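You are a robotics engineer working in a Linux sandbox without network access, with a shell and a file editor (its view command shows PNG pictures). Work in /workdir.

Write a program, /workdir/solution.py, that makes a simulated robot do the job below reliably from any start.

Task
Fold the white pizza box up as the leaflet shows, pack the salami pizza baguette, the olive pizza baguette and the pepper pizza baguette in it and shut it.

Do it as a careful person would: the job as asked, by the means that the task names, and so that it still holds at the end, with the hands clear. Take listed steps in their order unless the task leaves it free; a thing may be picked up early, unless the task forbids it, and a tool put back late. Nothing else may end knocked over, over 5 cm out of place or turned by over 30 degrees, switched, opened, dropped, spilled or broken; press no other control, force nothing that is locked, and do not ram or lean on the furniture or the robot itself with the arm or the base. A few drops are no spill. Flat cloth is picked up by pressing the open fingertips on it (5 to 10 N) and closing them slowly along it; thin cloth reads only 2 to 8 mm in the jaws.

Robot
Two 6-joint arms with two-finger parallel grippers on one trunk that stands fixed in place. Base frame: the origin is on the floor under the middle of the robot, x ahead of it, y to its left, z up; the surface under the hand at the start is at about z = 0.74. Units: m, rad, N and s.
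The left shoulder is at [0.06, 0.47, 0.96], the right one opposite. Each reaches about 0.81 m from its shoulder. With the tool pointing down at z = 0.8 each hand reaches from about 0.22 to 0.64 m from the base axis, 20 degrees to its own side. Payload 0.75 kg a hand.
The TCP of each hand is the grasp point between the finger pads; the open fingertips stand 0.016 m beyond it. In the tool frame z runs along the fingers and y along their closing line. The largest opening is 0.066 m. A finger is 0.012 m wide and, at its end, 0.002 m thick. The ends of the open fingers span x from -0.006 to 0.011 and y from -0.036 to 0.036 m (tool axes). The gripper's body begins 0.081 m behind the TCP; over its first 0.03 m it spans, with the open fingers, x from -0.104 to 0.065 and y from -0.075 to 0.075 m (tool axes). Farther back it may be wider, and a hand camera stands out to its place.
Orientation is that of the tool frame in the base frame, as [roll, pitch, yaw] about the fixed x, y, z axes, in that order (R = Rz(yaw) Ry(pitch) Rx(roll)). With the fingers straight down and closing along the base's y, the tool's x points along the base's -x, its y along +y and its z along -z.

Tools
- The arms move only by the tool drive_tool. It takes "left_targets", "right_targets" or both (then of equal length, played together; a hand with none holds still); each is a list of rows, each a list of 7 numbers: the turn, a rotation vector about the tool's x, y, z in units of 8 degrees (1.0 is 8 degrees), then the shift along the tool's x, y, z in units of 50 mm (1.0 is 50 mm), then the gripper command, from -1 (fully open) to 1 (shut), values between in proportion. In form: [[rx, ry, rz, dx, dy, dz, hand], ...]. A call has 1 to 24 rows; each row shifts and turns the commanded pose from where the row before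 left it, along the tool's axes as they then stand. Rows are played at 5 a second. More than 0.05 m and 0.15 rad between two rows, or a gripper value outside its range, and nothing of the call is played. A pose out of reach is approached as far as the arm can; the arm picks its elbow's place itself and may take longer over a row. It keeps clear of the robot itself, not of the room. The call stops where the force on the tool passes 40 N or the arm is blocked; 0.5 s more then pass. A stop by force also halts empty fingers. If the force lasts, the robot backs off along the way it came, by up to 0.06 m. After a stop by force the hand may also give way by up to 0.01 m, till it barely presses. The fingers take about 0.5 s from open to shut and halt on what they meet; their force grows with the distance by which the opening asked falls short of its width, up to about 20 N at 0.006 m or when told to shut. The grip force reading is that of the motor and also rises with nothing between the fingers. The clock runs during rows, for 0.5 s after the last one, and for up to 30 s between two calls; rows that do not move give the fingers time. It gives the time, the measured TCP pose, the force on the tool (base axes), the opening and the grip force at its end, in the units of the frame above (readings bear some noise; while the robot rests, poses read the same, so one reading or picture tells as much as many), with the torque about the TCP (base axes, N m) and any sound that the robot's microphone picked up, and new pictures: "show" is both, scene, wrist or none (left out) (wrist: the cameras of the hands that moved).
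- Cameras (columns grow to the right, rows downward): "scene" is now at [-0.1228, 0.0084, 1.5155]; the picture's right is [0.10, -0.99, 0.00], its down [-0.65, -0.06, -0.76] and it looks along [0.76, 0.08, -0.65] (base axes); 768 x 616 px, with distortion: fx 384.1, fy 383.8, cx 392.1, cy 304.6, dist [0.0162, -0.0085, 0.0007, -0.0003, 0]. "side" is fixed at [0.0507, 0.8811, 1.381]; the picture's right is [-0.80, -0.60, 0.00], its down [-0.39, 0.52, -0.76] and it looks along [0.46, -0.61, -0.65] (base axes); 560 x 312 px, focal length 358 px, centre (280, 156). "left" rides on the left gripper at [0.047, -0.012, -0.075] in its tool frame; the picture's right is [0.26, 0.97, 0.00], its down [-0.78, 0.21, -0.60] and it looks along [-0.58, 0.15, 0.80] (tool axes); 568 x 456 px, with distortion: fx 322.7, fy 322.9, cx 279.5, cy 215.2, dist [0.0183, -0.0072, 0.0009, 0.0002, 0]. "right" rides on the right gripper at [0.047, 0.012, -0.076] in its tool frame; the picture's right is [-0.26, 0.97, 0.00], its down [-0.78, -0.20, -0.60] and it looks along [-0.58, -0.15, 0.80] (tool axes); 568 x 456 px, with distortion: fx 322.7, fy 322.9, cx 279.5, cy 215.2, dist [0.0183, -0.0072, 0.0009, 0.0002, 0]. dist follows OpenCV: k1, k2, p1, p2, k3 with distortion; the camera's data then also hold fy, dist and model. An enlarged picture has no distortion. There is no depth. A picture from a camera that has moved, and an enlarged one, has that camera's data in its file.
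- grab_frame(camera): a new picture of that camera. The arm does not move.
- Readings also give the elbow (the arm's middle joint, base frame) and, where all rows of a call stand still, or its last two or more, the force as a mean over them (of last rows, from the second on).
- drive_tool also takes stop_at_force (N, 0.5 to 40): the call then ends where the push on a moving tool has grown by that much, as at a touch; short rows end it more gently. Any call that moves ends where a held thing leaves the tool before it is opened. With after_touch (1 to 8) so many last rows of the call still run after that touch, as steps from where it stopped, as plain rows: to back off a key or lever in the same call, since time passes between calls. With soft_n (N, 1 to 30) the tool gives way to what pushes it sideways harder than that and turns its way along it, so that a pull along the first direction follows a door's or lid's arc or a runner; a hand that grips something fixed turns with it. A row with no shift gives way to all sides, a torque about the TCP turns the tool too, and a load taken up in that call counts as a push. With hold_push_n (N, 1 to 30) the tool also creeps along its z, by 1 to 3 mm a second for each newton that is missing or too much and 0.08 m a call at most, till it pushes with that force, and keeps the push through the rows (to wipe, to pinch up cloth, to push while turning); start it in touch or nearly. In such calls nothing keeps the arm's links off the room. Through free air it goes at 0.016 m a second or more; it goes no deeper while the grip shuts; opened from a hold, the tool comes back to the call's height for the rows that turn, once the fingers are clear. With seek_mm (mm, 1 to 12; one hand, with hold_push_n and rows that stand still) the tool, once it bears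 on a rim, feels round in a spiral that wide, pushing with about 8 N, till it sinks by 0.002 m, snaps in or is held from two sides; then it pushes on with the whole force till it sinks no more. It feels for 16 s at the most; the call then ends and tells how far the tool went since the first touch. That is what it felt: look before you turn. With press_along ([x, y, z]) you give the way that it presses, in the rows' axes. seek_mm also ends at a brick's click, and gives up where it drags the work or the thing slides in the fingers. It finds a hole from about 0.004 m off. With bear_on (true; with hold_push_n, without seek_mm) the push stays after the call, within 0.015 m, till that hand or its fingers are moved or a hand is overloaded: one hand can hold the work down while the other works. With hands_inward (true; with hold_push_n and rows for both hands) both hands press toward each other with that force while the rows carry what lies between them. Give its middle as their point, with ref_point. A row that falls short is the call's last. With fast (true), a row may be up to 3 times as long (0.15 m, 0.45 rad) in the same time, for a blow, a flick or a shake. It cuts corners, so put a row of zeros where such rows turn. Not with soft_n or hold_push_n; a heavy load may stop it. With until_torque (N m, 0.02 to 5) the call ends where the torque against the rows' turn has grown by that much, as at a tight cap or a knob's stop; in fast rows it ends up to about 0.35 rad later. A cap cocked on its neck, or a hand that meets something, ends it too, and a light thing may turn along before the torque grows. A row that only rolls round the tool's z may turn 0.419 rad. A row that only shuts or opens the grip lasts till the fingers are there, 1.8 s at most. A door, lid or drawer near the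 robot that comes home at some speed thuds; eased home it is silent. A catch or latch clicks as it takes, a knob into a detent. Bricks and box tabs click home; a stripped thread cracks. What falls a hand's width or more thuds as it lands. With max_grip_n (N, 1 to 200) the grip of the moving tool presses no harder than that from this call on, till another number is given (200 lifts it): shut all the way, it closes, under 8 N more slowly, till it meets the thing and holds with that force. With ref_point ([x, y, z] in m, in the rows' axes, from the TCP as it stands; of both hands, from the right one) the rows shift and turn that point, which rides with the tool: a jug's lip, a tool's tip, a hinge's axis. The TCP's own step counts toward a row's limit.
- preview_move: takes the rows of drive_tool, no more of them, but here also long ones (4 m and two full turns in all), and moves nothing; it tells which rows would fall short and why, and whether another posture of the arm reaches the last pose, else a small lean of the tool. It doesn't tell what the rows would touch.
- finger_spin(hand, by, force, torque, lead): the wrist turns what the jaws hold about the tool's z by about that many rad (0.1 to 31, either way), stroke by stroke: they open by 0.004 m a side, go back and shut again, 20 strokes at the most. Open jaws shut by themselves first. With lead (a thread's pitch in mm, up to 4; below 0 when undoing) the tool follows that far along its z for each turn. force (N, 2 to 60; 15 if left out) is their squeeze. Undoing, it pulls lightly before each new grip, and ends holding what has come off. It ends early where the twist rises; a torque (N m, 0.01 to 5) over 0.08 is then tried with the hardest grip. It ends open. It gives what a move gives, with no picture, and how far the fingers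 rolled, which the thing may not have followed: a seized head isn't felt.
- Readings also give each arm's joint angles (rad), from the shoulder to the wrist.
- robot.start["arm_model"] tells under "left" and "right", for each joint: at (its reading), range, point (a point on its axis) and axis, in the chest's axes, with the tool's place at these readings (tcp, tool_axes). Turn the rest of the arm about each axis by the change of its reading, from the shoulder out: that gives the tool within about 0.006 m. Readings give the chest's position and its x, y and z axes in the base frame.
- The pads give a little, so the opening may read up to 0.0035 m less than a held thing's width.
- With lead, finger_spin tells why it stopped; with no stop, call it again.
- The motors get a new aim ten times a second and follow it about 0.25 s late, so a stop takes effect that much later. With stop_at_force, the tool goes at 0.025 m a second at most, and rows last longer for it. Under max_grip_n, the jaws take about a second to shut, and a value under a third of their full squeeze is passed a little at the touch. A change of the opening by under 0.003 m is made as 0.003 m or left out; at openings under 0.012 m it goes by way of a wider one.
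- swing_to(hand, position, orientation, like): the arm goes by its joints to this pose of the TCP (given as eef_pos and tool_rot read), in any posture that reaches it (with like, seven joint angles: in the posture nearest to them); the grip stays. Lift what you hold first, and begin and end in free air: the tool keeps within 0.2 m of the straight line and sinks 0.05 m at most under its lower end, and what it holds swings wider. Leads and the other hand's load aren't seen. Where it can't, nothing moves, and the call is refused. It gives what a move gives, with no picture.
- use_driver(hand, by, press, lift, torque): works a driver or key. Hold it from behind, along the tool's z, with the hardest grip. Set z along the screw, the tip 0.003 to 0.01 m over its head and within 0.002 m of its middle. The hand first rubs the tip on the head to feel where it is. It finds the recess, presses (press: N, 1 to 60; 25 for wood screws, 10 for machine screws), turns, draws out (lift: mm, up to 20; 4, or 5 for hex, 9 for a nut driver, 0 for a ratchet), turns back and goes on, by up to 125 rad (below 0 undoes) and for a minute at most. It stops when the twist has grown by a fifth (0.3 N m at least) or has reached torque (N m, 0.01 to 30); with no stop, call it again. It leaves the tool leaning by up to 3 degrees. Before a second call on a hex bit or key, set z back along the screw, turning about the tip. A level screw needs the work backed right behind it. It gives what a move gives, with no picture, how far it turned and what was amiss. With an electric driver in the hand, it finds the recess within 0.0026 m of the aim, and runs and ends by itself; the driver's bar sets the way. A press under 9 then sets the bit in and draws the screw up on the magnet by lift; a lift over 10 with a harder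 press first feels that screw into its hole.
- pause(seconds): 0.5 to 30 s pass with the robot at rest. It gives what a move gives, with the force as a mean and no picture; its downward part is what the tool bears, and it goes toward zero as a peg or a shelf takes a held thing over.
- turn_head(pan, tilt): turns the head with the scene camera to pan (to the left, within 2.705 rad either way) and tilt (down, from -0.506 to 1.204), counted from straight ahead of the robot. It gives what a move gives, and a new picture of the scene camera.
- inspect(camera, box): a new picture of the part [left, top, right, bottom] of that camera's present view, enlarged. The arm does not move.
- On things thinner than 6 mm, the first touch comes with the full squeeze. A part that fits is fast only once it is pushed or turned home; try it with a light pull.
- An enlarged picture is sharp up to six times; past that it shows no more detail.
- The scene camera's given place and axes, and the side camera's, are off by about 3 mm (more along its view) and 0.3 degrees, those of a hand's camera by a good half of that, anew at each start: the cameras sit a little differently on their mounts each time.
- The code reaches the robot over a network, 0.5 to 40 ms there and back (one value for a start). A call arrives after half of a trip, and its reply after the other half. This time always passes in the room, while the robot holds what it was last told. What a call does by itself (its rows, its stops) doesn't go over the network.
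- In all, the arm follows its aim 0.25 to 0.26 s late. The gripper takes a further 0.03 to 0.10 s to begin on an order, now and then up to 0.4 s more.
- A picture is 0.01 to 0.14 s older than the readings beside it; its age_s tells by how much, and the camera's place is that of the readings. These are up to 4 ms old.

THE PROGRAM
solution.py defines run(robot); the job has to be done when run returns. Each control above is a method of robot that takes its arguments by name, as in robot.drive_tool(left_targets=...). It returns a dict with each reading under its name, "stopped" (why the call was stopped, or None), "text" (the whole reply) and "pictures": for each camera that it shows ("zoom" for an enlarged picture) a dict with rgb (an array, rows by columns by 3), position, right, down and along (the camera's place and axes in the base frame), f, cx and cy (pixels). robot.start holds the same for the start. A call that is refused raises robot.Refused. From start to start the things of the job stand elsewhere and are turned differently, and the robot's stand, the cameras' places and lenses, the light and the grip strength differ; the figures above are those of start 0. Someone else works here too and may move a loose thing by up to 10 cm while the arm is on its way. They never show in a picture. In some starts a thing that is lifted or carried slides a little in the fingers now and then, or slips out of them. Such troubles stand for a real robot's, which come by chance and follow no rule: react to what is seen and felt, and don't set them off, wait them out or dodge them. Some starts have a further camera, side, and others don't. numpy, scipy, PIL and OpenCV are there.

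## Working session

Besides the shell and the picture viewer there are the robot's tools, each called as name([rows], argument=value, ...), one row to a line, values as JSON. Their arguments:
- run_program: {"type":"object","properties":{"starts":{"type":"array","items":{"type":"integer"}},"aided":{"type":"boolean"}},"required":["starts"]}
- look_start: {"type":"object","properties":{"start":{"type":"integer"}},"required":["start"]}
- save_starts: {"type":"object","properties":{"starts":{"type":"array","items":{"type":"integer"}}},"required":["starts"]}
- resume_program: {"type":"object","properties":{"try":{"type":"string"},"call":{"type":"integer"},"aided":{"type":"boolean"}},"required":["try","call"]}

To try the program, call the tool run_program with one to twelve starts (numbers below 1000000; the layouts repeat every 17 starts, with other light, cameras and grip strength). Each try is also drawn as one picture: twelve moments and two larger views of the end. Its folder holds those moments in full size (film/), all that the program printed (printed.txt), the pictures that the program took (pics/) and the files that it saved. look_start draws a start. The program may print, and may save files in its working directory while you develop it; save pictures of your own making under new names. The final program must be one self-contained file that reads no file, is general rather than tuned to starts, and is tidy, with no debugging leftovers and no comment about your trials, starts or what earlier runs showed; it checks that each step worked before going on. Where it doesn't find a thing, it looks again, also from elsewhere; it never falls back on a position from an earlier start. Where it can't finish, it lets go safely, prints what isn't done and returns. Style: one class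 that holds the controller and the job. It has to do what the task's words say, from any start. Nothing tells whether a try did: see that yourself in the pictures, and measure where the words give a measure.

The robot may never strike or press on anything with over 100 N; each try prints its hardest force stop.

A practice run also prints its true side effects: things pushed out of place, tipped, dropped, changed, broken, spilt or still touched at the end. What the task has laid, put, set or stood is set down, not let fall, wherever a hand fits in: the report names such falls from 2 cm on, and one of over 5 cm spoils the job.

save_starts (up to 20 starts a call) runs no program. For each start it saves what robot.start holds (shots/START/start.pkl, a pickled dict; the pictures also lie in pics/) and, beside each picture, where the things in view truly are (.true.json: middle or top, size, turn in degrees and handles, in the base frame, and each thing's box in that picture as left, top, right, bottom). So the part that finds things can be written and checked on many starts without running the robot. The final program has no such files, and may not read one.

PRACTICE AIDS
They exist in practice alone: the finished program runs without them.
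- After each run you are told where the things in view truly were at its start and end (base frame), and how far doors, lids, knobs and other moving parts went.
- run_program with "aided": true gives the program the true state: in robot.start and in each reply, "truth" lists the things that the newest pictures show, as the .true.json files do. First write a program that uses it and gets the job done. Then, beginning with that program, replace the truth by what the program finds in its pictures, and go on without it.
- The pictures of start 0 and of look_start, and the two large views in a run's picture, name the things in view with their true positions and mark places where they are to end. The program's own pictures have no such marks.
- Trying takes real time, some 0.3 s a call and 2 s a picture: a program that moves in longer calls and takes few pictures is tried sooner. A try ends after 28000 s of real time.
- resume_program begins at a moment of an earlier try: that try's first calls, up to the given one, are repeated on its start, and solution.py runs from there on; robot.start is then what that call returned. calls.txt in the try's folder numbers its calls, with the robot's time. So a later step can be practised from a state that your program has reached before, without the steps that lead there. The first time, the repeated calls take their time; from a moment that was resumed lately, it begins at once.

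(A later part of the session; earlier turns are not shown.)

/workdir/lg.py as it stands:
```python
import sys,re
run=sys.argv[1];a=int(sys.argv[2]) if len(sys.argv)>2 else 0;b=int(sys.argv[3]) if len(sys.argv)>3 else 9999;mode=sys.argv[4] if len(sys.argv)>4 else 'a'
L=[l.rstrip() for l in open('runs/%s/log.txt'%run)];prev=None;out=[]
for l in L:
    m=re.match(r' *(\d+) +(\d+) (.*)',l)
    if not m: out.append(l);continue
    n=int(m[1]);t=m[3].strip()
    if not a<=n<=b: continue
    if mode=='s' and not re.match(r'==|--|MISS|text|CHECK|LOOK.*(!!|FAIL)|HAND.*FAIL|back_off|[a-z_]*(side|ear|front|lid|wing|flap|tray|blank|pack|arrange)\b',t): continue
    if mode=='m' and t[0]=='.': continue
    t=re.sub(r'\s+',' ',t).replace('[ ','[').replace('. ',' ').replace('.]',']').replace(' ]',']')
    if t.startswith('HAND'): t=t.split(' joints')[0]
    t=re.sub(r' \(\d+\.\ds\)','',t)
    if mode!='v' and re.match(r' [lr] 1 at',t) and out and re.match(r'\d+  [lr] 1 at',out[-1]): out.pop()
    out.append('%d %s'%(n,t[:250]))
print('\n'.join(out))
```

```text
Trying to shut the lid: the box is not to be found.
dev stop at call 836

start 41: the program ran to its end; ended at 1464 s after 615 calls; force stops 0; side effects: none; picture: runs/066_start41/film.png
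truly, at the start (base frame, m): white pizza box middle [0.522, 0.278, 0.741], turned -16.0 degrees; salami pizza baguette middle [0.427, -0.048, 0.754], turned -94.0 degrees; white pizza box inside top [0.522, 0.279, 0.743], turned -16.0 degrees; olive pizza baguette middle [0.507, -0.059, 0.754], turned -96.0 degrees; pepper pizza baguette middle [0.586, -0.07, 0.754], turned -98.0 degrees; white pizza box left front ear middle [0.36, 0.186, 0.741], turned to -0.0 degrees (shut 90.0, open 0.0); white pizza box left side middle [0.396, 0.313, 0.741], turned to 0.0 degrees (shut 90.0, open 0.0); white pizza box front wall middle [0.486, 0.151, 0.741], turned to -0.0 degrees (shut 90.0, open 0.0); white pizza box wall top middle [0.479, 0.125, 0.741], turned to -0.0 degrees (shut 90.0, open 0.0); white pizza box inner wall middle [0.471, 0.098, 0.741], turned to 0.0 degrees (shut 90.0, open 0.0); white pizza box left back ear middle [0.431, 0.439, 0.741], turned to 0.0 degrees (shut 90.0, open 0.0); white pizza box back wall middle [0.558, 0.404, 0.741], turned to -0.0 degrees (shut 90.0, open 0.0); baking tray middle [0.507, -0.059, 0.746], turned -96.0 degrees; white pizza box right front ear middle [0.612, 0.115, 0.741], turned to -0.0 degrees (shut 90.0, open 0.0); white pizza box right side middle [0.648, 0.242, 0.741], turned to 0.0 degrees (shut 90.0, open 0.0)
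truly, at the end (base frame, m): white pizza box middle [0.433, 0.169, 0.741], turned 3.0 degrees; salami pizza baguette middle [0.427, -0.048, 0.754], turned -94.0 degrees; white pizza box inside top [0.433, 0.171, 0.743], turned 3.0 degrees; olive pizza baguette middle [0.507, -0.059, 0.754], turned -96.0 degrees; pepper pizza baguette middle [0.586, -0.07, 0.754], turned -98.0 degrees; white pizza box lid flap middle [0.42, 0.431, 0.939], turned to 84.8 degrees (shut 90.0, open 0.0); white pizza box left lid wing middle [0.32, 0.363, 0.862], turned to 87.3 degrees (shut 90.0, open 0.0); white pizza box lid middle [0.423, 0.381, 0.847], turned to 17.1 degrees (shut 90.0, open 0.0); white pizza box right lid wing middle [0.526, 0.373, 0.862], turned to 86.6 degrees (shut 90.0, open 0.0); blue t-shirt middle [0.54, -0.345, 0.779], its own corners (two of the hem, then the upper outer ends) [[0.459, -0.34, 0.746], [0.535, -0.322, 0.745], [0.556, -0.443, 0.745], [0.479, -0.272, 0.747]], the middle of its top edge [0.632, -0.398, 0.746], 17% lying open
truly, parts that move: white pizza box left front ear turns from 90 (shut) to 0 (open) degrees: -0 at the start, -8.2 to 150.9 on the way, 89.6 at the end; white pizza box left side turns from 90 (shut) to 0 (open) degrees: 0 at the start, 0 to 139.8 on the way, 90 at the end; white pizza box front wall turns from 90 (shut) to 0 (open) degrees: -0 at the start, -0.2 to 90.5 on the way, 89.4 at the end; white pizza box wall top turns from 90 (shut) to 0 (open) degrees: -0 at the start, -0.2 to 97.3 on the way, 84.3 at the end; white pizza box inner wall turns from 90 (shut) to 0 (open) degrees: 0 at the start, 0 to 109.9 on the way, 94.8 at the end; white pizza box left back ear turns from 90 (shut) to 0 (open) degrees: 0 at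 the start, -8.5 to 150.8 on the way, 89.1 at the end; white pizza box back wall turns from 90 (shut) to 0 (open) degrees: -0 at the start, -0.9 to 84.7 on the way, 33.4 at the end; white pizza box right front ear turns from 90 (shut) to 0 (open) degrees: -0 at the start, -12 to 151.9 on the way, 89.6 at the end
Trying to raise the near side wall: the left hand doesn't hold the card.
Trying to raise the near side wall: the left hand doesn't hold the card.
Trying to raise the near side wall: the left hand doesn't hold the card.
Trying to raise the far side wall: the arm was stopped: stopped in row 14 (left hand): the held thing left the tool; the commanded pose is now the measured one.
Trying to raise the far side wall: the arm was stopped: stopped in row 4 (left hand): the held thing left the tool; the commanded pose is now the measured one.
Trying to pack the salami baguette: a baguette is out of reach.
dev stop at call 615

start 42: the program ran to its end; ended at 980 s after 438 calls; force stops 3, the hardest at 40 N; side effects: none; picture: runs/066_start42/film.png
truly, at the start (base frame, m): white pizza box middle [0.473, 0.233, 0.741], turned 12.0 degrees; salami pizza baguette middle [0.404, -0.127, 0.754], turned -86.0 degrees; white pizza box inside top [0.472, 0.235, 0.743], turned 12.0 degrees; olive pizza baguette middle [0.484, -0.128, 0.754], turned -88.0 degrees; pepper pizza baguette middle [0.564, -0.129, 0.754], turned -90.0 degrees; white pizza box left side middle [0.345, 0.206, 0.741], turned to 0.0 degrees (shut 90.0, open 0.0); white pizza box back wall middle [0.445, 0.362, 0.741], turned to -0.0 degrees (shut 90.0, open 0.0); white pizza box left back ear middle [0.317, 0.334, 0.741], turned to 0.0 degrees (shut 90.0, open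 0.0); white pizza box front wall middle [0.5, 0.105, 0.741], turned to -0.0 degrees (shut 90.0, open 0.0); white pizza box left front ear middle [0.372, 0.076, 0.741], turned to -0.0 degrees (shut 90.0, open 0.0); white pizza box right side middle [0.601, 0.261, 0.741], turned to 0.0 degrees (shut 90.0, open 0.0); white pizza box right back ear middle [0.574, 0.388, 0.741], turned to 0.0 degrees (shut 90.0, open 0.0); white pizza box lid middle [0.419, 0.485, 0.741], turned to 0.0 degrees (shut 90.0, open 0.0); white pizza box left lid wing middle [0.3, 0.463, 0.741], turned to 0.0 degrees (shut 90.0, open 0.0); white pizza box wall top middle [0.506, 0.078, 0.741], turned to -0.0 degrees (shut 90.0, open 0.0); white pizza box inner wall middle [0.512, 0.051, 0.741], turned to 0.0 degrees (shut 90.0, open 0.0)
truly, at the end (base frame, m): white pizza box middle [0.411, 0.247, 0.741], turned 4.0 degrees; salami pizza baguette middle [0.404, -0.127, 0.754], turned -86.0 degrees; white pizza box inside top [0.411, 0.249, 0.743], turned 4.0 degrees; olive pizza baguette middle [0.484, -0.128, 0.754], turned -88.0 degrees; pepper pizza baguette middle [0.564, -0.129, 0.754], turned -90.0 degrees; white pizza box lid flap middle [0.388, 0.625, 0.742], turned to 0.2 degrees (shut 90.0, open 0.0); white pizza box left lid wing middle [0.274, 0.5, 0.742], turned to -0.0 degrees (shut 90.0, open 0.0); white pizza box lid middle [0.395, 0.504, 0.742], turned to -0.9 degrees (shut 90.0, open 0.0); blue t-shirt middle [0.49, -0.395, 0.779], its own corners (two of the hem, then the upper outer ends) [[0.409, -0.39, 0.746], [0.485, -0.372, 0.745], [0.506, -0.493, 0.745], [0.429, -0.322, 0.747]], the middle of its top edge [0.582, -0.448, 0.746], 17% lying open; white tub middle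 [0.481, -0.405, 0.777], turned -90.0 degrees; white pizza box left back ear middle [0.323, 0.348, 0.769], turned to 83.4 degrees (shut 90.0, open 0.0); white pizza box right lid wing middle [0.516, 0.515, 0.742], turned to 0.9 degrees (shut 90.0, open 0.0); green shorts middle [0.477, 0.867, 0.777], its own corners (two of the hem, then the upper outer ends) [[0.425, 0.876, 0.745], [0.43, 0.759, 0.745], [0.538, 0.744, 0.747], [0.565, 0.894, 0.747]], the middle of its top edge [0.493, 0.789, 0.745], 18% lying open; white pizza box back wall middle [0.403, 0.378, 0.742], turned to 0.7 degrees (shut 90.0, open 0.0); red tub middle [0.476, 0.858, 0.777], turned -90.0 degrees
truly, parts that move: white pizza box left side turns from 90 (shut) to 0 (open) degrees: 0 at the start, 0 to 139.6 on the way, 83.5 at the end; white pizza box back wall turns from 90 (shut) to 0 (open) degrees: -0 at the start, -0.9 to 13.1 on the way, 0.7 at the end; white pizza box left back ear turns from 90 (shut) to 0 (open) degrees: 0 at the start, -8 to 149.7 on the way, 83.4 at the end; white pizza box front wall turns from 90 (shut) to 0 (open) degrees: -0 at the start, -1.2 to 91.2 on the way, 47.2 at the end; white pizza box left front ear turns from 90 (shut) to 0 (open) degrees: -0 at the start, -7.7 to 152.1 on the way, 90.2 at the end; white pizza box right side turns from 90 (shut) to 0 (open) degrees: 0 at the start, 0 to 141.9 on the way, 84.4 at the end; white pizza box right back ear turns from 90 (shut) to 0 (open) degrees: 0 at the start, -12.9 to 150.9 on the way, 84.5 at the end; white pizza box lid turns from 90 (shut) to 0 (open) degrees: 0 at the start, -1.2 to 5.9 on the way, -0.9 at the end
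Trying to lock the front wall: the arm was stopped: stopped in row 3 (right hand): the force on the tool passed its limit at 40 N (the readings are from after the stop); the commanded pose is now the measured one.
Trying to lock the front wall: the arm was stopped: stopped in row 4 (right hand): the force on the tool passed its limit at 40 N (the readings are from after the stop); the commanded pose is now the measured one.
Trying to lock the front wall: the arm was stopped: stopped in row 4 (right hand): the force on the tool passed its limit at 40 N (the readings are from after the stop); the commanded pose is now the measured one.
Stopped: could not lock the front wall. Not done: lock the front wall, raise the lid, fold the wings and the flap in, let go of the box, pack the salami baguette, pack the olive baguette, pack the pepper baguette, put the tray back, shut the lid.

start 43: the program ran to its end; ended at 1050 s after 486 calls; force stops 3, the hardest at 40 N; side effects: none; picture: runs/066_start43/film.png
truly, at the start (base frame, m): white pizza box middle [0.447, 0.225, 0.741], turned 11.0 degrees; salami pizza baguette middle [0.534, -0.116, 0.754], turned 91.0 degrees; white pizza box inside top [0.446, 0.226, 0.743], turned 11.0 degrees; olive pizza baguette middle [0.454, -0.112, 0.754], turned 89.0 degrees; pepper pizza baguette middle [0.374, -0.108, 0.754], turned 87.0 degrees; white pizza box back wall middle [0.421, 0.353, 0.741], turned to -0.0 degrees (shut 90.0, open 0.0); white pizza box right side middle [0.575, 0.25, 0.741], turned to 0.0 degrees (shut 90.0, open 0.0); white pizza box right back ear middle [0.549, 0.379, 0.741], turned to 0.0 degrees (shut 90.0, open 0.0); baking tray middle [0.454, -0.112, 0.746], turned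 89.0 degrees; white pizza box left side middle [0.318, 0.199, 0.741], turned to 0.0 degrees (shut 90.0, open 0.0); white pizza box left back ear middle [0.292, 0.327, 0.741], turned to 0.0 degrees (shut 90.0, open 0.0); white pizza box front wall middle [0.472, 0.096, 0.741], turned to -0.0 degrees (shut 90.0, open 0.0); white pizza box left front ear middle [0.344, 0.069, 0.741], turned to 0.0 degrees (shut 90.0, open 0.0); white pizza box lid middle [0.396, 0.477, 0.741], turned to -0.0 degrees (shut 90.0, open 0.0); white pizza box wall top middle [0.478, 0.069, 0.741], turned to -0.0 degrees (shut 90.0, open 0.0); white pizza box right front ear middle [0.601, 0.12, 0.741], turned to -0.0 degrees (shut 90.0, open 0.0)
truly, at the end (base frame, m): white pizza box middle [0.422, 0.23, 0.741], turned 3.0 degrees; salami pizza baguette middle [0.533, -0.115, 0.754], turned 90.0 degrees; white pizza box inside top [0.422, 0.231, 0.743], turned 3.0 degrees; olive pizza baguette middle [0.453, -0.11, 0.754], turned 88.0 degrees; pepper pizza baguette middle [0.374, -0.105, 0.754], turned 86.0 degrees; white pizza box lid flap middle [0.4, 0.608, 0.742], turned to 0.1 degrees (shut 90.0, open 0.0); white pizza box left lid wing middle [0.286, 0.483, 0.742], turned to -0.0 degrees (shut 90.0, open 0.0); white pizza box lid middle [0.407, 0.487, 0.742], turned to -0.2 degrees (shut 90.0, open 0.0); blue t-shirt middle [0.49, -0.395, 0.779], its own corners (two of the hem, then the upper outer ends) [[0.409, -0.39, 0.746], [0.485, -0.372, 0.745], [0.507, -0.493, 0.745], [0.429, -0.322, 0.747]], the middle of its top edge [0.582, -0.448, 0.746], 17% lying open; white tub middle [0.481, -0.405, 0.777], turned -90.0 degrees; green shorts middle [0.476, 0.868, 0.777], its own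 corners (two of the hem, then the upper outer ends) [[0.424, 0.876, 0.745], [0.429, 0.759, 0.745], [0.538, 0.745, 0.747], [0.564, 0.894, 0.747]], the middle of its top edge [0.493, 0.79, 0.745], 18% lying open; white pizza box left back ear middle [0.334, 0.331, 0.769], turned to 84.6 degrees (shut 90.0, open 0.0); white pizza box right lid wing middle [0.528, 0.497, 0.742], turned to 0.9 degrees (shut 90.0, open 0.0); red tub middle [0.476, 0.858, 0.777], turned -90.0 degrees
truly, parts that move: white pizza box back wall turns from 90 (shut) to 0 (open) degrees: -0 at the start, -1.6 to 12.7 on the way, 0.2 at the end; white pizza box right side turns from 90 (shut) to 0 (open) degrees: 0 at the start, 0 to 142.9 on the way, 83.6 at the end; white pizza box right back ear turns from 90 (shut) to 0 (open) degrees: 0 at the start, -15.7 to 151 on the way, 84.2 at the end; white pizza box left side turns from 90 (shut) to 0 (open) degrees: 0 at the start, 0 to 140.1 on the way, 83.8 at the end; white pizza box left back ear turns from 90 (shut) to 0 (open) degrees: 0 at the start, -9.1 to 150.6 on the way, 84.6 at the end; white pizza box front wall turns from 90 (shut) to 0 (open) degrees: -0 at the start, -0.1 to 90.5 on the way, 51.9 at the end; white pizza box left front ear turns from 90 (shut) to 0 (open) degrees: 0 at the start, -8.8 to 146.8 on the way, 87.5 at the end; white pizza box lid turns from 90 (shut) to 0 (open) degrees: -0 at the start, -0.7 to 6.2 on the way, -0.2 at the end
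Trying to lock the front wall: the arm was stopped: stopped in row 3 (right hand): the force on the tool passed its limit at 40 N (the readings are from after the stop); the commanded pose is now the measured one.
Trying to lock the front wall: the arm was stopped: stopped in row 3 (right hand): the force on the tool passed its limit at 40 N (the readings are from after the stop); the commanded pose is now the measured one.
Trying to lock the front wall: the arm was stopped: stopped in row 4 (right hand): the force on the tool passed its limit at 40 N (the readings are from after the stop); the commanded pose is now the measured one.
Stopped: could not lock the front wall. Not done: lock the front wall, raise the lid, fold the wings and the flap in, let go of the box, pack the salami baguette, pack the olive baguette, pack the pepper baguette, put the tray back, shut the lid.

start 44: the program ran to its end; ended at 1078 s after 488 calls; force stops 1, the hardest at 44 N; side effects: none; picture: runs/066_start44/film.png
truly, at the start (base frame, m): white pizza box middle [0.466, 0.331, 0.741], turned -5.0 degrees; salami pizza baguette middle [0.556, -0.006, 0.754], turned 103.0 degrees; white pizza box inside top [0.466, 0.333, 0.743], turned -5.0 degrees; olive pizza baguette middle [0.477, -0.018, 0.754], turned 101.0 degrees; pepper pizza baguette middle [0.398, -0.029, 0.754], turned 99.0 degrees; baking tray middle [0.477, -0.018, 0.746], turned 101.0 degrees; white pizza box left front ear middle [0.325, 0.209, 0.741], turned to -0.0 degrees (shut 90.0, open 0.0); white pizza box left side middle [0.335, 0.341, 0.741], turned to 0.0 degrees (shut 90.0, open 0.0); white pizza box front wall middle [0.456, 0.2, 0.741], turned to -0.0 degrees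 (shut 90.0, open 0.0); white pizza box wall top middle [0.453, 0.172, 0.741], turned to -0.0 degrees (shut 90.0, open 0.0); white pizza box inner wall middle [0.451, 0.145, 0.741], turned to 0.0 degrees (shut 90.0, open 0.0); blue t-shirt middle [0.49, -0.295, 0.779], its own corners (two of the hem, then the upper outer ends) [[0.409, -0.29, 0.746], [0.485, -0.272, 0.745], [0.506, -0.393, 0.745], [0.429, -0.222, 0.747]], the middle of its top edge [0.582, -0.348, 0.746], 17% lying open; white pizza box left back ear middle [0.346, 0.472, 0.741], turned to 0.0 degrees (shut 90.0, open 0.0); white pizza box right front ear middle [0.586, 0.188, 0.741], turned to -0.0 degrees (shut 90.0, open 0.0); white tub middle [0.481, -0.305, 0.777], turned -90.0 degrees; white pizza box back wall middle [0.476, 0.462, 0.741], turned to -0.0 degrees (shut 90.0, open 0.0)
truly, at the end (base frame, m): white pizza box middle [0.406, 0.28, 0.742], turned -2.0 degrees; salami pizza baguette middle [0.556, -0.006, 0.754], turned 103.0 degrees; white pizza box inside top [0.406, 0.281, 0.743], turned -2.0 degrees; olive pizza baguette middle [0.477, -0.018, 0.754], turned 101.0 degrees; pepper pizza baguette middle [0.398, -0.029, 0.754], turned 99.0 degrees; white pizza box left lid wing middle [0.296, 0.545, 0.742], turned to 0.0 degrees (shut 90.0, open 0.0); white pizza box lid flap middle [0.422, 0.658, 0.742], turned to 0.2 degrees (shut 90.0, open 0.0); white pizza box lid middle [0.417, 0.537, 0.741], turned to 0.0 degrees (shut 90.0, open 0.0); white pizza box left back ear middle [0.328, 0.389, 0.769], turned to 84.1 degrees (shut 90.0, open 0.0); white pizza box back wall middle [0.411, 0.411, 0.742], turned to -0.0 degrees (shut 90.0, open 0.0); white pizza box right lid wing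 middle [0.538, 0.535, 0.742], turned to 0.9 degrees (shut 90.0, open 0.0); white pizza box right back ear middle [0.492, 0.382, 0.769], turned to 84.3 degrees (shut 90.0, open 0.0); white pizza box left side middle [0.296, 0.284, 0.766], turned to 82.8 degrees (shut 90.0, open 0.0)
truly, parts that move: white pizza box left front ear turns from 90 (shut) to 0 (open) degrees: -0 at the start, -6.2 to 154.5 on the way, 89.5 at the end; white pizza box left side turns from 90 (shut) to 0 (open) degrees: 0 at the start, 0 to 138.6 on the way, 82.8 at the end; white pizza box front wall turns from 90 (shut) to 0 (open) degrees: -0 at the start, -0.2 to 89.4 on the way, 49.1 at the end; white pizza box wall top turns from 90 (shut) to 0 (open) degrees: -0 at the start, -0.2 to 93.7 on the way, 54.2 at the end; white pizza box inner wall turns from 90 (shut) to 0 (open) degrees: 0 at the start, 0 to 19.4 on the way, 7.2 at the end; white pizza box left back ear turns from 90 (shut) to 0 (open) degrees: 0 at the start, -6.4 to 150.7 on the way, 84.1 at the end; white pizza box right front ear turns from 90 (shut) to 0 (open) degrees: -0 at the start, -12.4 to 147.4 on the way, 87.9 at the end; white pizza box back wall turns from 90 (shut) to 0 (open) degrees: -0 at the start, -3.2 to 11.7 on the way, -0 at the end
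Trying to raise the near side wall: the left hand doesn't hold the card.
Trying to lock the front wall: the arm was stopped: stopped in row 1 (left hand): the force on the tool passed its limit at 44 N (the readings are from after the stop); the commanded pose is now the measured one.
Trying to lock the front wall: the arm was stopped: out of reach.
Trying to lock the front wall: the arm was stopped: out of reach.
Trying to lock the front wall: the arm was stopped: out of reach.
Stopped: could not lock the front wall. Not done: lock the front wall, raise the lid, fold the wings and the flap in, let go of the box, pack the salami baguette, pack the olive baguette, pack the pepper baguette, put the tray back, shut the lid.

start 46: the program ran to its end; ended at 2028 s after 990 calls; force stops 0; side effects: none; picture: runs/066_start46/film.png
truly, at the start (base frame, m): white pizza box middle [0.452, 0.033, 0.741], turned -3.0 degrees; salami pizza baguette middle [0.438, -0.314, 0.754], turned -82.0 degrees; white pizza box inside top [0.452, 0.035, 0.743], turned -3.0 degrees; olive pizza baguette middle [0.518, -0.309, 0.754], turned -84.0 degrees; pepper pizza baguette middle [0.598, -0.303, 0.754], turned -86.0 degrees; white pizza box left side middle [0.321, 0.04, 0.741], turned to 0.0 degrees (shut 90.0, open 0.0); baking tray middle [0.518, -0.309, 0.746], turned -84.0 degrees; white pizza box left back ear middle [0.328, 0.171, 0.741], turned to 0.0 degrees (shut 90.0, open 0.0); white pizza box left front ear middle [0.314, -0.092, 0.741], turned to -0.0 degrees (shut 90.0, open 0.0); white pizza box back wall middle [0.459, 0.164, 0.741], turned to -0.0 degrees (shut 90.0, open 0.0); white pizza box front wall middle [0.445, -0.098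, 0.741], turned to -0.0 degrees (shut 90.0, open 0.0); white pizza box inner wall middle [0.442, -0.153, 0.741], turned to 0.0 degrees (shut 90.0, open 0.0); white pizza box wall top middle [0.443, -0.126, 0.741], turned to -0.0 degrees (shut 90.0, open 0.0); white pizza box right side middle [0.583, 0.026, 0.741], turned to 0.0 degrees (shut 90.0, open 0.0); white pizza box left lid wing middle [0.345, 0.3, 0.741], turned to 0.0 degrees (shut 90.0, open 0.0); blue t-shirt middle [0.49, -0.595, 0.779], its own corners (two of the hem, then the upper outer ends) [[0.409, -0.59, 0.746], [0.485, -0.572, 0.745], [0.506, -0.693, 0.745], [0.429, -0.522, 0.747]], the middle of its top edge [0.582, -0.648, 0.746], 17% lying open
truly, at the end (base frame, m): white pizza box middle [0.424, 0.006, 0.741], turned 1.0 degrees; salami pizza baguette middle [0.491, 0.016, 0.753], turned -90.0 degrees; white pizza box inside top [0.424, 0.008, 0.743], turned 1.0 degrees; olive pizza baguette middle [0.438, 0.011, 0.753], turned -92.0 degrees; pepper pizza baguette middle [0.371, 0.009, 0.753], turned -88.0 degrees; green shorts middle [0.476, 0.669, 0.777], its own corners (two of the hem, then the upper outer ends) [[0.424, 0.678, 0.745], [0.428, 0.56, 0.745], [0.537, 0.545, 0.747], [0.564, 0.695, 0.747]], the middle of its top edge [0.492, 0.591, 0.745], 18% lying open; blue t-shirt middle [0.49, -0.595, 0.779], its own corners (two of the hem, then the upper outer ends) [[0.409, -0.59, 0.746], [0.485, -0.572, 0.745], [0.506, -0.693, 0.745], [0.429, -0.522, 0.747]], the middle of its top edge [0.582, -0.648, 0.746], 17% lying open; red tub middle [0.475, 0.661, 0.777], turned -90.0 degrees; white tub middle [0.481, -0.605, 0.777], turned -90.0 degrees
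truly, parts that move: white pizza box left side turns from 90 (shut) to 0 (open) degrees: 0 at the start, 0 to 138.9 on the way, 89.4 at the end; white pizza box left back ear turns from 90 (shut) to 0 (open) degrees: 0 at the start, -6.8 to 150.8 on the way, 90 at the end; white pizza box left front ear turns from 90 (shut) to 0 (open) degrees: -0 at the start, -6.7 to 151.5 on the way, 89.6 at the end; white pizza box back wall turns from 90 (shut) to 0 (open) degrees: -0 at the start, -0.6 to 91.3 on the way, 90.4 at the end; white pizza box front wall turns from 90 (shut) to 0 (open) degrees: -0 at the start, -0.1 to 90.6 on the way, 89.4 at the end; white pizza box inner wall turns from 90 (shut) to 0 (open) degrees: 0 at the start, 0 to 109.8 on the way, 89 at the end; white pizza box wall top turns from 90 (shut) to 0 (open) degrees: -0 at the start, -0.2 to 97.2 on the way, 90.2 at the end; white pizza box right side turns from 90 (shut) to 0 (open) degrees: 0 at the start, 0 to 141.3 on the way, 89.4 at the end
Trying to fold the far wing in: the arm was stopped: out of reach.
Trying to shut the lid: the lid catches.
Trying to fold the near wing in: the arm was stopped: stopped in row 13 (left hand): the held thing left the tool; the commanded pose is now the measured one.
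The box is folded, packed and shut.
```

```bash
cd /workdir; n=$(grep "== 13" runs/066_start40/log.txt | awk '{print $1}'); python3 lg.py 066_start40 $n 2000 a | sed -n '/approach left/,$p' | sed 's/film true box//; s/NS[0-9]* .*IW[0-9]*//' | grep -v HAND | cut -c1-110 | awk '{ if ($2=="l"||$2=="r") printf "\n%s", $0; else printf " | %s", $0 }' | cut -c1-170 | head -42
```

```text
 | 678 approach left [0 265 126] [0 307 129]
680  l 38 at [-1.7 307.7 130.4] off [-1.7 0.7 1.3] 0.3° w 0.0/0 F [-2 -0 3] | 681 LOOK ok 0.85 box [415 171] -0.8 err [-2.5 2.2] 0.3 | 90/93 BW 33/? LID 16/18 NW 86/87 FW
683  l 1 at [0.6 309.3 128.5] off [0.6 2.3 -0.5] 0.3° w 0.0/0 F [-6 -5 5] | 684  [418 169] -1.1  LID18 NW87 FWi84 FL84
685  l 5 at [0.5 265.8 123.9] off [0.5 1.1 -2] 0.6° w 0.0/0 F [7 4 -6] | 686  [418 169] -1.2  LID18 NW87 FWi84 FL84
687  l 1 at [0.1 263.8 124.3] off [0.1 -0.8 -1.6] 0.4° w 0.0/0 F [5 4 -6] | 688  [418 169] -1.1  BW31 LID18 NW87 FWi84 FL84
689  l 1 at [-0.2 263.7 126.9] off [-0.2 -0.9 1] 0.2° w 0.0/0 F [-1 -2 -5] | 690  [418 169] -1.1  BW31 LID18 NW87 FWi84 FL84
691  l 14 at [-1.5 72.3 133.5] off [-1.5 -0.7 -1] 0.5° w 0.0/0 F [-7 5 2] | 692  [418 169] -1.0  BW77 LID44 NW87 FWi84 FL84 | 692 push_lid 25 37 0.09
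693  l 4 at [-1.3 55.6 125.4] off [-1.3 -0.8 -0.4] 0.7° w 0.0/0 F [-8 6 2] | 694  [418 169] -1.0  BW83 LID45 NW87 FWi84 FL84 | 694 let_go right 0.024 0.09
695  r 3 at [-105.4 -43.9 30.7] off [0.5 5 5.7] 1.0° w 24.1/24 F [-1 -1 0] max_grip_n | 696  [418 169] -1.0  BW84 LID45 NW87 FWi84 FL84
697  r 4 at [-107 -114.6 77] off [-2.6 0 -9.4] 1.0° w 24.1/24 F [5 7 -5] | 698  [417 162] -0.4  BW82 LID44 NW87 FWi84 FL84
699  r 6 at [-23.9 -130.6 35] off [-3.9 -0.6 -5] 0.8° w 0.0/0 F [-6 -8 4] | 700  [417 162] -0.5 NB89 NF90 FF90 FW89 WT86 IW93 BW82 LID44 NW87 FWi84 FL84
701  r 4 at [-21.8 -117.2 27.9] off [-1.8 -3.2 -7.1] 1.0° w 0.0/0 F [-8 -12 4] | 702  [417 164] -0.8 NB89 NF90 FF90 FW89 WT86 IW93 BW83 LID43 NW87 FWi84 FL84
703  r 1 at [-20 -113.4 32] off [-0 0.6 -3] 0.5° w 0.0/0 F [-3 -6 -4] | 704  [416 168] -1.3 NB89 NF90 FF90 FW89 WT86 IW93 BW85 LID43 NW87 FWi84 FL84
705  r 1 at [-19.9 -112.7 32.8] off [0.1 1.3 -2.2] 0.4° w 0.0/0 F [8 7 -4] | 706  [416 168] -1.3 NB89 NF90 FF90 FW89 WT86 IW93 BW85 LID43 NW87 FWi84 FL84
707  r 1 at [-22 -112.8 33.2] off [-2 1.2 -1.8] 0.4° w 0.0/0 F [9 11 -6] | 708  [416 168] -1.3 NB89 NF90 FF90 FW89 WT86 IW93 BW85 LID43 NW87 FWi84 FL84 | 708 push_lid 37 
709  l 4 at [-0.8 42.4 116.9] off [-0.8 -1.7 1] 0.3° w 0.0/0 F [1 -1 5] | 710  [416 168] -1.3 NB90 NF90 FF90 FW89 WT86 IW93 BW90 LID45 NW87 FWi84 FL84 | 710 push_lid 47 5
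711  l 4 at [-0.6 33 105.2] off [-0.6 -0.8 1] 0.2° w 0.0/0 F [2 0 5] | 712  [416 168] -1.3 NB90 NF90 FF90 FW89 WT86 IW93 BW90 LID54 NW87 FWi87 FL84
713  l 10 at [-1.7 -49.4 120] off [-1.7 -1.4 -1.9] 0.4° w 0.0/0 F [-6 7 3] | 714  [416 167] -1.5  LID66 NW88 FWi87 FL84
715  r 1 at [-24.4 -123.7 38.4] off [-4.4 1.3 -1.6] 0.6° w 0.0/0 F [9 10 -6] | 716  [416 166] -1.5  LID66 NW88 FWi87 FL84
717  r 4 at [-24.1 -124.6 67.5] off [-4.1 0.4 -2.5] 0.5° w 0.0/0 F [1 0 -5] | 718  [416 166] -1.5  LID66 NW88 FWi87 FL84
719  r 1 at [-20.9 -123.9 70.8] off [-0.9 1.1 0.8] 0.3° w 0.0/0 F [-2 -2 -4] | 720  [416 166] -1.5  LID66 NW88 FWi87 FL84
721  r 1 at [-19.3 -125.6 70.1] off [0.7 -0.6 0.1] 0.1° w 0.0/0 F [5 5 -5] | 722  [416 166] -1.5  LID66 NW88 FWi87 FL84 | 722 push_lid 67 76 0.17
723  l 3 at [-0.2 -60.2 98.5] off [-0.2 -3 1.6] 0.3° w 0.0/0 F [-4 4 3] | 724  [416 167] -1.5  LID74 NW88 FWi87 FL84
725  r 7 at [-18 -93.9 69.1] off [2 -1.9 -0.9] 0.7° w 0.0/0 F [-8 -13 2] | 726  [416 167] -1.5  LID74 NW88 FWi87 FL111 | 726 push_lid 76 84 0.17
727  l 3 at [0.1 -64.1 73.3] off [0.1 -2.1 -0.3] 0.4° w 0.0/0 F [-5 6 4] | 728  [417 172] -2.3  LID86 NW88 FWi88 FL93
729  r 4 at [-17.6 -125.1 43.2] off [2.4 -0.1 3.2] 0.4° w 0.0/0 F [-4 -5 4] | 730  [417 173] -2.4  LID87 NW88 FWi88 FL90
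731  l 5 at [-0.9 -68.6 49.8] off [-0.9 -5.1 2.8] 0.5° w 0.0/0 F [-4 4 5] | 732  [417 173] -2.4  LID92 NW88 FWi88 FL88
734  l 6 at [-3.9 -67.5 104.1] off [-3.9 -4 -2.9] 1.0° w 0.0/0 F [-2 -0 -5] | 735  [417 173] -2.4  LID92 NW88 FWi88 FL88
736  r 3 at [-20.7 -145.8 102.4] off [-0.7 -0.8 2.4] 0.4° w 0.0/0 F [8 10 -4] | 737  [417 173] -2.4  LID92 NW88 FWi88 FL88
739  r 27 at [-90.8 -770.8 311.6] off [0.5 0.8 2.1] 0.3° w 29.2/30 F [8 -3 4]
741  l 23 at [-110.7 428.9 308.7] off [0 -1.4 -0.6] 0.1° w 29.9/30 F [0 -0 -5] | 747 LOOK FAIL 0.69 box [415 171] -0.8 err [-1.6 -1.9] 1.2 | 90/? BW 90/? LID 90/? NW 90/?
755  r 36 at [-107.5 -83.8 64.6] off [-1 1.4 -0.9] 0.3° w 29.2/30 F [-5 -8 4] | 756 LOOK FAIL 0.58 box [415 176] -2.2 err [-2.1 3.2] 0.2 | 90/93 BW 89/89 LID 90/92 NW 78/
759  r 1 at [-107.3 -83.7 64] off [-0.8 1.5 -1.5] 0.5° w 29.2/30 F [-6 -9 4] | 760  [417 173] -2.4  BW89 LID92 NW88 FL88
761  r 5 at [-103.2 -36.2 51.6] off [3.3 8.8 23.6] 2.5° w 29.2/30 F [-3 -8 15] | 762  [419 177] -3.3  BW88 LID94 NW88 FL86
763  r 1 at [-102.5 -35.7 51.6] off [4 9.3 23.6] 2.7° w 29.2/30 F [2 3 17] | 764  [419 177] -3.3  BW88 LID94 NW88 FL86
765  r 1 at [-101.1 -37.2 51.5] off [5.4 7.8 23.5] 2.3° w 29.2/30 F [0 0 25] | 766  [419 177] -3.3  BW88 LID94 NW88 FL86
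767  r 1 at [-103.3 -37.2 51.5] off [3.2 7.8 23.5] 2.4° w 29.2/30 F [6 6 23] | 768  [419 177] -3.3  BW88 LID94 NW88 FL86 | 768 pinch right
769  r 5 at [-104.8 -37.3 51.6] off [1.7 7.7 23.6] 2.3° w 1.8/0 F [2 4 24] | 770  [420 177] -3.5  BW88 LID94 NW88 FL86
771  r 1 at [-104.7 -37.1 51.6] off [1.8 7.9 26.6] 2.7° w 1.8/0 F [-7 -16 29] | 772  [420 177] -3.5  BW88 LID94 NW88 FL86 | 773 LOOK FAIL 0.62 box [417 178] -2.3 err [-2.
775  r 1 at [-107.4 -44.4 51.7] off [1.1 6.6 23.7] 2.2° w 1.8/0 F [6 12 9] | 776  [419 176] -3.2  BW88 LID94 NW88 FL86 | 776 carry [410 170]
777  r 2 at [-113.4 -62.1 51.4] off [1.5 7.2 23.4] 2.5° w 1.8/0 F [3 9 10] | 778  [411 164] -0.5  BW88 LID94 NW88 FL86
779  r 1 at [-106.9 -44.2 51.2] off [1.7 6.8 26.2] 2.5° w 1.8/0 F [-8 -15 28] | 780  [410 164] -0.2  BW88 LID94 NW88 FL86 | 781 LOOK FAIL 0.64 box [410 170] 0.0 err [-0.4
```

```bash
cd /workdir
for s in 38 39 40 46; do grep -A12 "let_go right 0.024 0.09" -h runs/066_start$s/log.txt >/dev/null; awk '/push_lid 76/{p=1} p&&/LOOK/{print; if(++c==2) exit}' runs/066_start$s/log.txt | sed 's/  */ /g' | cut -c1-230; done; grep -n "^74[2-9] " runs/066_start40/calls.txt; ls runs/066_start40/pics | awk -F_ '$1>=820 && $1<=835' | grep png | tr '\n' ' '; cat ev.py | head -40 | cut -c1-260
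```

```text
 716 1528 LOOK FAIL 0.60 (3.1s) box [421. 170.] -0.9 err [ 1.6 -3.2] 1.1 |NS 90/? FS 88/? NB 90/90 FB 90/? NF 94/? FF 95/? FW 87/? WT 87/? IW 91/? BW 90/? LID 90/? NW 90/? FWi 90/? FL 90/? unseen ['FWi', 'FL', 'LID', 'BW', 'NW']
 722 1528 LOOK ok 0.61 (3.8s) box [421. 177.] -2.4 err [2.2 4.1] -0.4 |NS 90/? FS 93/? NB 85/90 FB 89/? NF 93/? FF 93/? FW 84/? WT 87/? IW 91/? BW 91/? LID 91/? NW 90/? FWi 91/? FL 80/? 
 778 1611 LOOK FAIL 0.67 (2.5s) box [421. 170.] -0.6 err [-0.4 -4.8] 1.4 |NS 89/? FS 89/? NB 90/90 FB 90/? NF 96/? FF 95/? FW 87/? WT 93/? IW 91/? BW 90/? LID 90/? NW 90/? FWi 90/? FL 90/? unseen ['LID', 'NW', 'FWi', 'FL', 'BW']
 784 1611 LOOK ok 0.65 (4.0s) box [422. 177.] -1.9 err [0.9 1.8] 0.1 |NS 89/? FS 95/? NB 90/90 FB 90/? NF 92/? FF 94/? FW 83/? WT 93/? IW 91/? BW 93/? LID 87/? NW 76/? FWi 96/? FL 77/? 
 747 1580 LOOK FAIL 0.69 (2.8s) box [415. 171.] -0.8 err [-1.6 -1.9] 1.2 |NS 89/? FS 89/? NB 89/90 FB 89/? NF 95/? FF 95/? FW 87/? WT 91/? IW 90/? BW 90/? LID 90/? NW 90/? FWi 90/? FL 90/? unseen ['FL', 'BW', 'NW', 'LID', 'FWi']
 753 1580 LOOK ok 0.63 (4.0s) box [415. 176.] -2.2 err [-2.5 2.9] -0.2 |NS 89/? FS 93/? NB 90/90 FB 89/? NF 95/? FF 95/? FW 86/? WT 91/? IW 90/? BW 89/? LID 90/? NW 78/? FWi 89/? FL 76/? 
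 984 2025 LOOK FAIL 0.63 (2.6s) box [423. 2.] 1.8 err [-0.5 -4. ] 0.8 |NS 92/? FS 90/? NB 90/? FB 90/? NF 96/? FF 94/? FW 86/? WT 104/? IW 83/? BW 90/? LID 90/? NW 90/? FWi 90/? FL 90/? unseen ['LID', 'BW', 'FL', 'NW', 'FWi']
 990 2025 LOOK ok 0.65 (3.7s) box [423. 8.] 0.8 err [-0.7 2.1] -0.2 |NS 89/? FS 93/? NB 90/? FB 90/? NF 96/? FF 95/? FW 87/? WT 106/? IW 84/? BW 90/? LID 91/? NW 90/? FWi 94/? FL 90/? 
742:742 1579.5 s inspect
743:743 1579.5 s inspect
744:744 1579.6 s inspect
745:745 1579.6 s inspect
746:746 1579.6 s inspect
747:747 1579.6 s inspect
748:748 1582.5 s inspect
749:749 1582.5 s inspect
820_zoom.png 822_zoom.png 824_zoom.png 826_zoom.png 828_zoom.png 830_zoom.png 832_zoom.png 833_zoom.png 834_zoom.png """offline replay of looks: python3 ev.py runs/062_start2[:call,call] ...   (with calls: draws /tmp/ev.png)"""
import sys,pickle,os,glob,time
os.environ['OMP_NUM_THREADS']='1'
from job import *
import job,montage
np.set_printoptions(precision=1,suppress=True,linewidth=190)
SH=dict(zip(HINGE,'NS FS NB FB NF FF FW WT IW BW LID NW FWi FL'.split()))
class Off(BoxPacker):
    def refine(s,*a):
        r=super().refine(*a);s.share=r[2];return r
def picfile(run,r):
    import json
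    key=lambda p:np.r_[p['f'],p['cx'],p['cy'],np.array(p['position'])*1000,p['age_s']*1000]
    fs=sorted(glob.glob('%s/pics/*_%s.json'%(run,r['arm'] or 'zoom')),key=lambda g:int(g.split('/')[-1].split('_')[0]));fs=[f for f in fs if 'true' not in f]
    d=np.array([np.abs(key(json.load(open(f)))-key(r['pic'])).sum() for f in fs]);c=[f for f,x in zip(fs,d) if x<d.min()+0.01]
    if len(c)>1 and 'thumb' in r: c.sort(key=lambda f:np.abs(cv2.imread(f[:-4]+'png')[::40,::40,::-1].astype(int)-r['thumb']).sum())
    return c[0][:-4]+'png'
def load(run,r):
    s=Off(SimpleNamespace(start={**r['reading'],'pictures':{'scene':None}}));n=len(r['state'])
    s.state[:n]=r['state'];s.doubt[:n,:n]=r['doubt'];s.unseen=set(r['unseen']);s.resting=r.get('resting',s.state[ANGLES])
    for a,(q,w) in zip(s.arms,r['aims']): a.aim,a.opening=q,w
    f=picfile(run,r)
    pic={**r['pic'],'rgb':cv2.imread(f)[...,::-1].copy()}
    return s,s.make_view(pic,r['arm'] and getattr(s,r['arm']))
def draw(s,v,state=None,name='/tmp/ev.png',im=None,col=(0,0,255)):
    im=v.picture['rgb'][...,::-1].copy() if im is None else im;e=s.visible_edges(v,s.state if state is None else state)
    for p in e.pixel: cv2.circle(im,tuple((p*16).astype(int).tolist()),16,col,-1,cv2.LINE_AA,4)
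    cv2.imwrite(name,im);return im
def one(a):
    run,r,pic=a;s,v=load(run,r);t0=time.process_time()
    if r['kind']=='hand':
        q=s.joints(v.arm);p=s.hand(v.arm,q)[0];ok=s.fit_hand(v);line='HAND %s %.2f moved %s'%(ok,s.share,(s.hand(v.arm,q)[0]-p)*1000);bad=not ok
    else:
        ok=s.fit_box(v,*r['args']);t=r['truth'];A=s.angles();line='%s %.2f (%.1fs) '%(ok,s.share,time.process_time()-t0);bad=not ok
        if t:
            e=s.state[BOX]-t[0];line+='err %s %.1f '%(e[:2]*1000,np.degrees(e[3]));bad|=np.hypot(*e[:2])>0.006
            for h in HINGE:
                if abs(A[h])>3 or abs(t[1].get(h,0))>3:
                    b=abs(A[h]-t[1].get(h,A[h]))>5;bad|=b;line+=' %s %.0f/%s%s'%(SH[h],A[h],'%.0f'%t[1][h] if h in t[1] else '?','!!'*int(b))
    if pic: draw(s,v,name='/tmp/ev_%s_%d.png'%(run[-7:].replace('/',''),r['n']))
```

```bash
cd /workdir; python3 ev.py runs/066_start40:747 | cut -c1-200; python3 ev.py runs/066_start46:990 | cut -c1-200; python3 - <<'E'
import cv2,glob,numpy as np
fs=sorted(glob.glob('/tmp/ev_*_747.png'))+sorted(glob.glob('/tmp/ev_*_990.png'));print(fs)
ims=[cv2.imread(f) for f in fs];ims=[cv2.resize(i,(int(i.shape[1]*480/i.shape[0]),480),interpolation=cv2.INTER_AREA) for i in ims];cv2.imwrite('/tmp/m.png',np.hstack(ims))
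E
```

```text
066_start40:747 False 0.69 (2.8s) err [-1.6 -1.9] 1.2  NS 89/? FS 89/? NB 89/90 FB 89/? NF 95/? FF 95/? FW 87/? WT 91/? IW 90/? BW 90/? LID 90/? NW 90/? FWi 90/? FL 90/?
1 bad of 1
066_start46:990 True 0.65 (3.8s) err [-0.7  2.1] -0.2  NS 89/? FS 93/? NB 90/? FB 90/? NF 96/? FF 95/? FW 87/? WT 106/? IW 84/? BW 90/? LID 91/? NW 90/? FWi 94/? FL 90/?
0 bad of 1
['/tmp/ev_start40_747.png', '/tmp/ev_start46_990.png']
```

View /tmp/m.png

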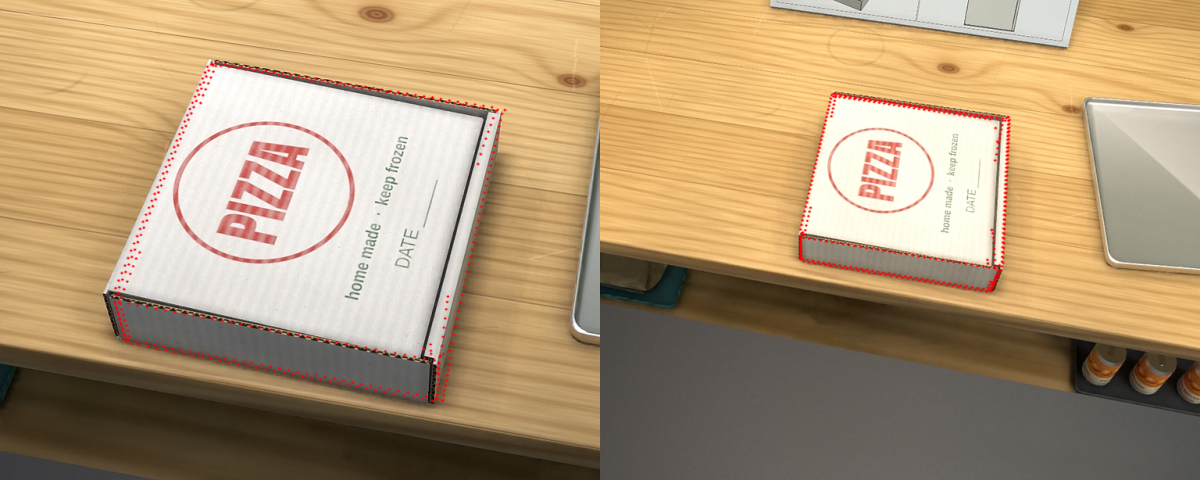

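```bash
cd /workdir; cat > fl.sh <<'E'
#!/bin/bash
# fl.sh run from to : moves with film truth on one line
python3 lg.py $1 $2 $3 a | sed 's/film true box//; s/ NS[0-9]* FS.*IW[0-9]*//; s/ NB[0-9]* .*IW[0-9]*//' | grep -v "HAND" | cut -c1-${4:-105} | awk '{ if ($2=="l"||$2=="r"||$2=="LOOK") printf "\n%s", $0; else printf " | %s", $0 }' | cut -c1-${5:-165}; echo
E
chmod +x fl.sh; for s in 35 46; do n=$(grep "lid catches" runs/066_start$s/log.txt | awk '{print $1}'); ./fl.sh 066_start$s $((n-24)) $n | grep -v " r 1 at" | tail -8;  python3 lg.py 066_start$s $n $((n+25)) m | grep LOOK | tail -1 | sed 's/.*IW//'; done
```

```text
749  l 4 at [0.9 56 128.2] off [0.9 -0.3 2.4] 0.5° w 0.0/0 F [-7 4 2] | 750  [415 200] 1.4 NS91 BW86 LID41 NW86 FWi86 FL84 | 750 let_go right 0.024 0.09
751  r 3 at [-107.2 -45.6 31.1] off [-4.9 4.8 6.1] 1.0° w 23.4/24 F [-4 -3 10] max_grip_n | 752  [421 202] 3.5 NS91 BW87 LID41 NW86 FWi86 FL84
753  r 4 at [-106.6 -116.3 81.8] off [-5.6 -0.1 -4.6] 1.6° w 23.8/24 F [5 10 -6] | 754  [420 192] 4.2 NS91 BW84 LID40 NW86 FWi86 FL84
755  r 6 at [-22.6 -131 36.4] off [-2.6 -1 -3.6] 1.8° w 0.0/0 F [-7 -9 4] | 756  [420 192] 4.3 NF90 FF90 FW89 WT88 IW91 BW84 LID40 NW86 FWi86 FL84
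757  r 4 at [-22 -117 28.9] off [-2 -3 -6.1] 1.8° w 0.0/0 F [-9 -13 3] | 758  [419 197] 3.2 NF90 FF90 FW89 WT88 IW91 BW86 LID39 NW86 FWi86 FL84
765  l 4 at [3.5 47.2 120.2] off [3.5 3.1 4.2] 0.6° w 0.0/0 F [-2 5 13] | 766  [419 199] 2.4 NF90 FF90 FW90 WT88 IW91 BW90 LID42 NW85 FWi86 FL84 | 766 push_lid 47 57
767  l 4 at [11 41.5 119.5] off [11 7.7 15.4] 2.6° w 0.0/0 F [-4 15 22] | 768  [425 195] 0.0 NF91 FF91 FW90 WT88 IW91 BW91 LID41 NW79 FWi86 FL84 | 768 MISS the lid c

 91/91 BW 39/38 LID 18/? NW 77/? FWi 86/? FL 83/84
684  l 4 at [-0.9 56.2 123.5] off [-0.9 -0.2 -2.3] 0.1° w 0.0/0 F [-6 8 2] | 685  [426 0] 0.9 NS91 BW88 LID41 NW86 FWi83 FL84 | 685 let_go right 0.024 0.09
686  r 3 at [-107.1 -43.7 29.2] off [4.4 3.3 4.2] 0.9° w 23.7/24 F [-2 -2 7] max_grip_n | 687  [430 3] 2.9 NS91 BW89 LID41 NW86 FWi83 FL84
688  r 4 at [-108.8 -114 85.1] off [0.3 -1.1 -1.3] 1.2° w 24.2/24 F [7 6 -5] | 689  [428 -2] 3.0 NS91 BW88 LID40 NW86 FWi83 FL84
690  r 6 at [-18.5 -131.8 37.7] off [1.5 -1.8 -2.3] 1.1° w 0.0/0 F [-8 -6 4] | 691  [428 -2] 3.0 BW88 LID40 NW86 FWi83 FL84
692  r 4 at [-17.8 -118.1 33.4] off [2.2 -4.1 -1.6] 1.3° w 0.0/0 F [-6 -8 4] | 693  [428 -2] 3.0 BW88 LID40 NW86 FWi83 FL84
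700  l 4 at [5.5 47 120.6] off [5.5 2.9 4.6] 0.8° w 0.0/0 F [0 4 17] | 701  [432 -1] 0.5 BW91 LID41 NW85 FWi83 FL84 | 701 push_lid 47 57 0.09
702  l 4 at [15 40.1 119.4] off [15 6.4 15.3] 1.9° w 0.0/0 F [-2 15 24] | 703  [439 -7] -2.4 BW91 LID41 NW79 FWi83 FL84 | 703 MISS the lid catches < check_place < pu

 91/90 BW 35/37 LID 20/? NW 78/79 FWi 82/? FL 83/?
```

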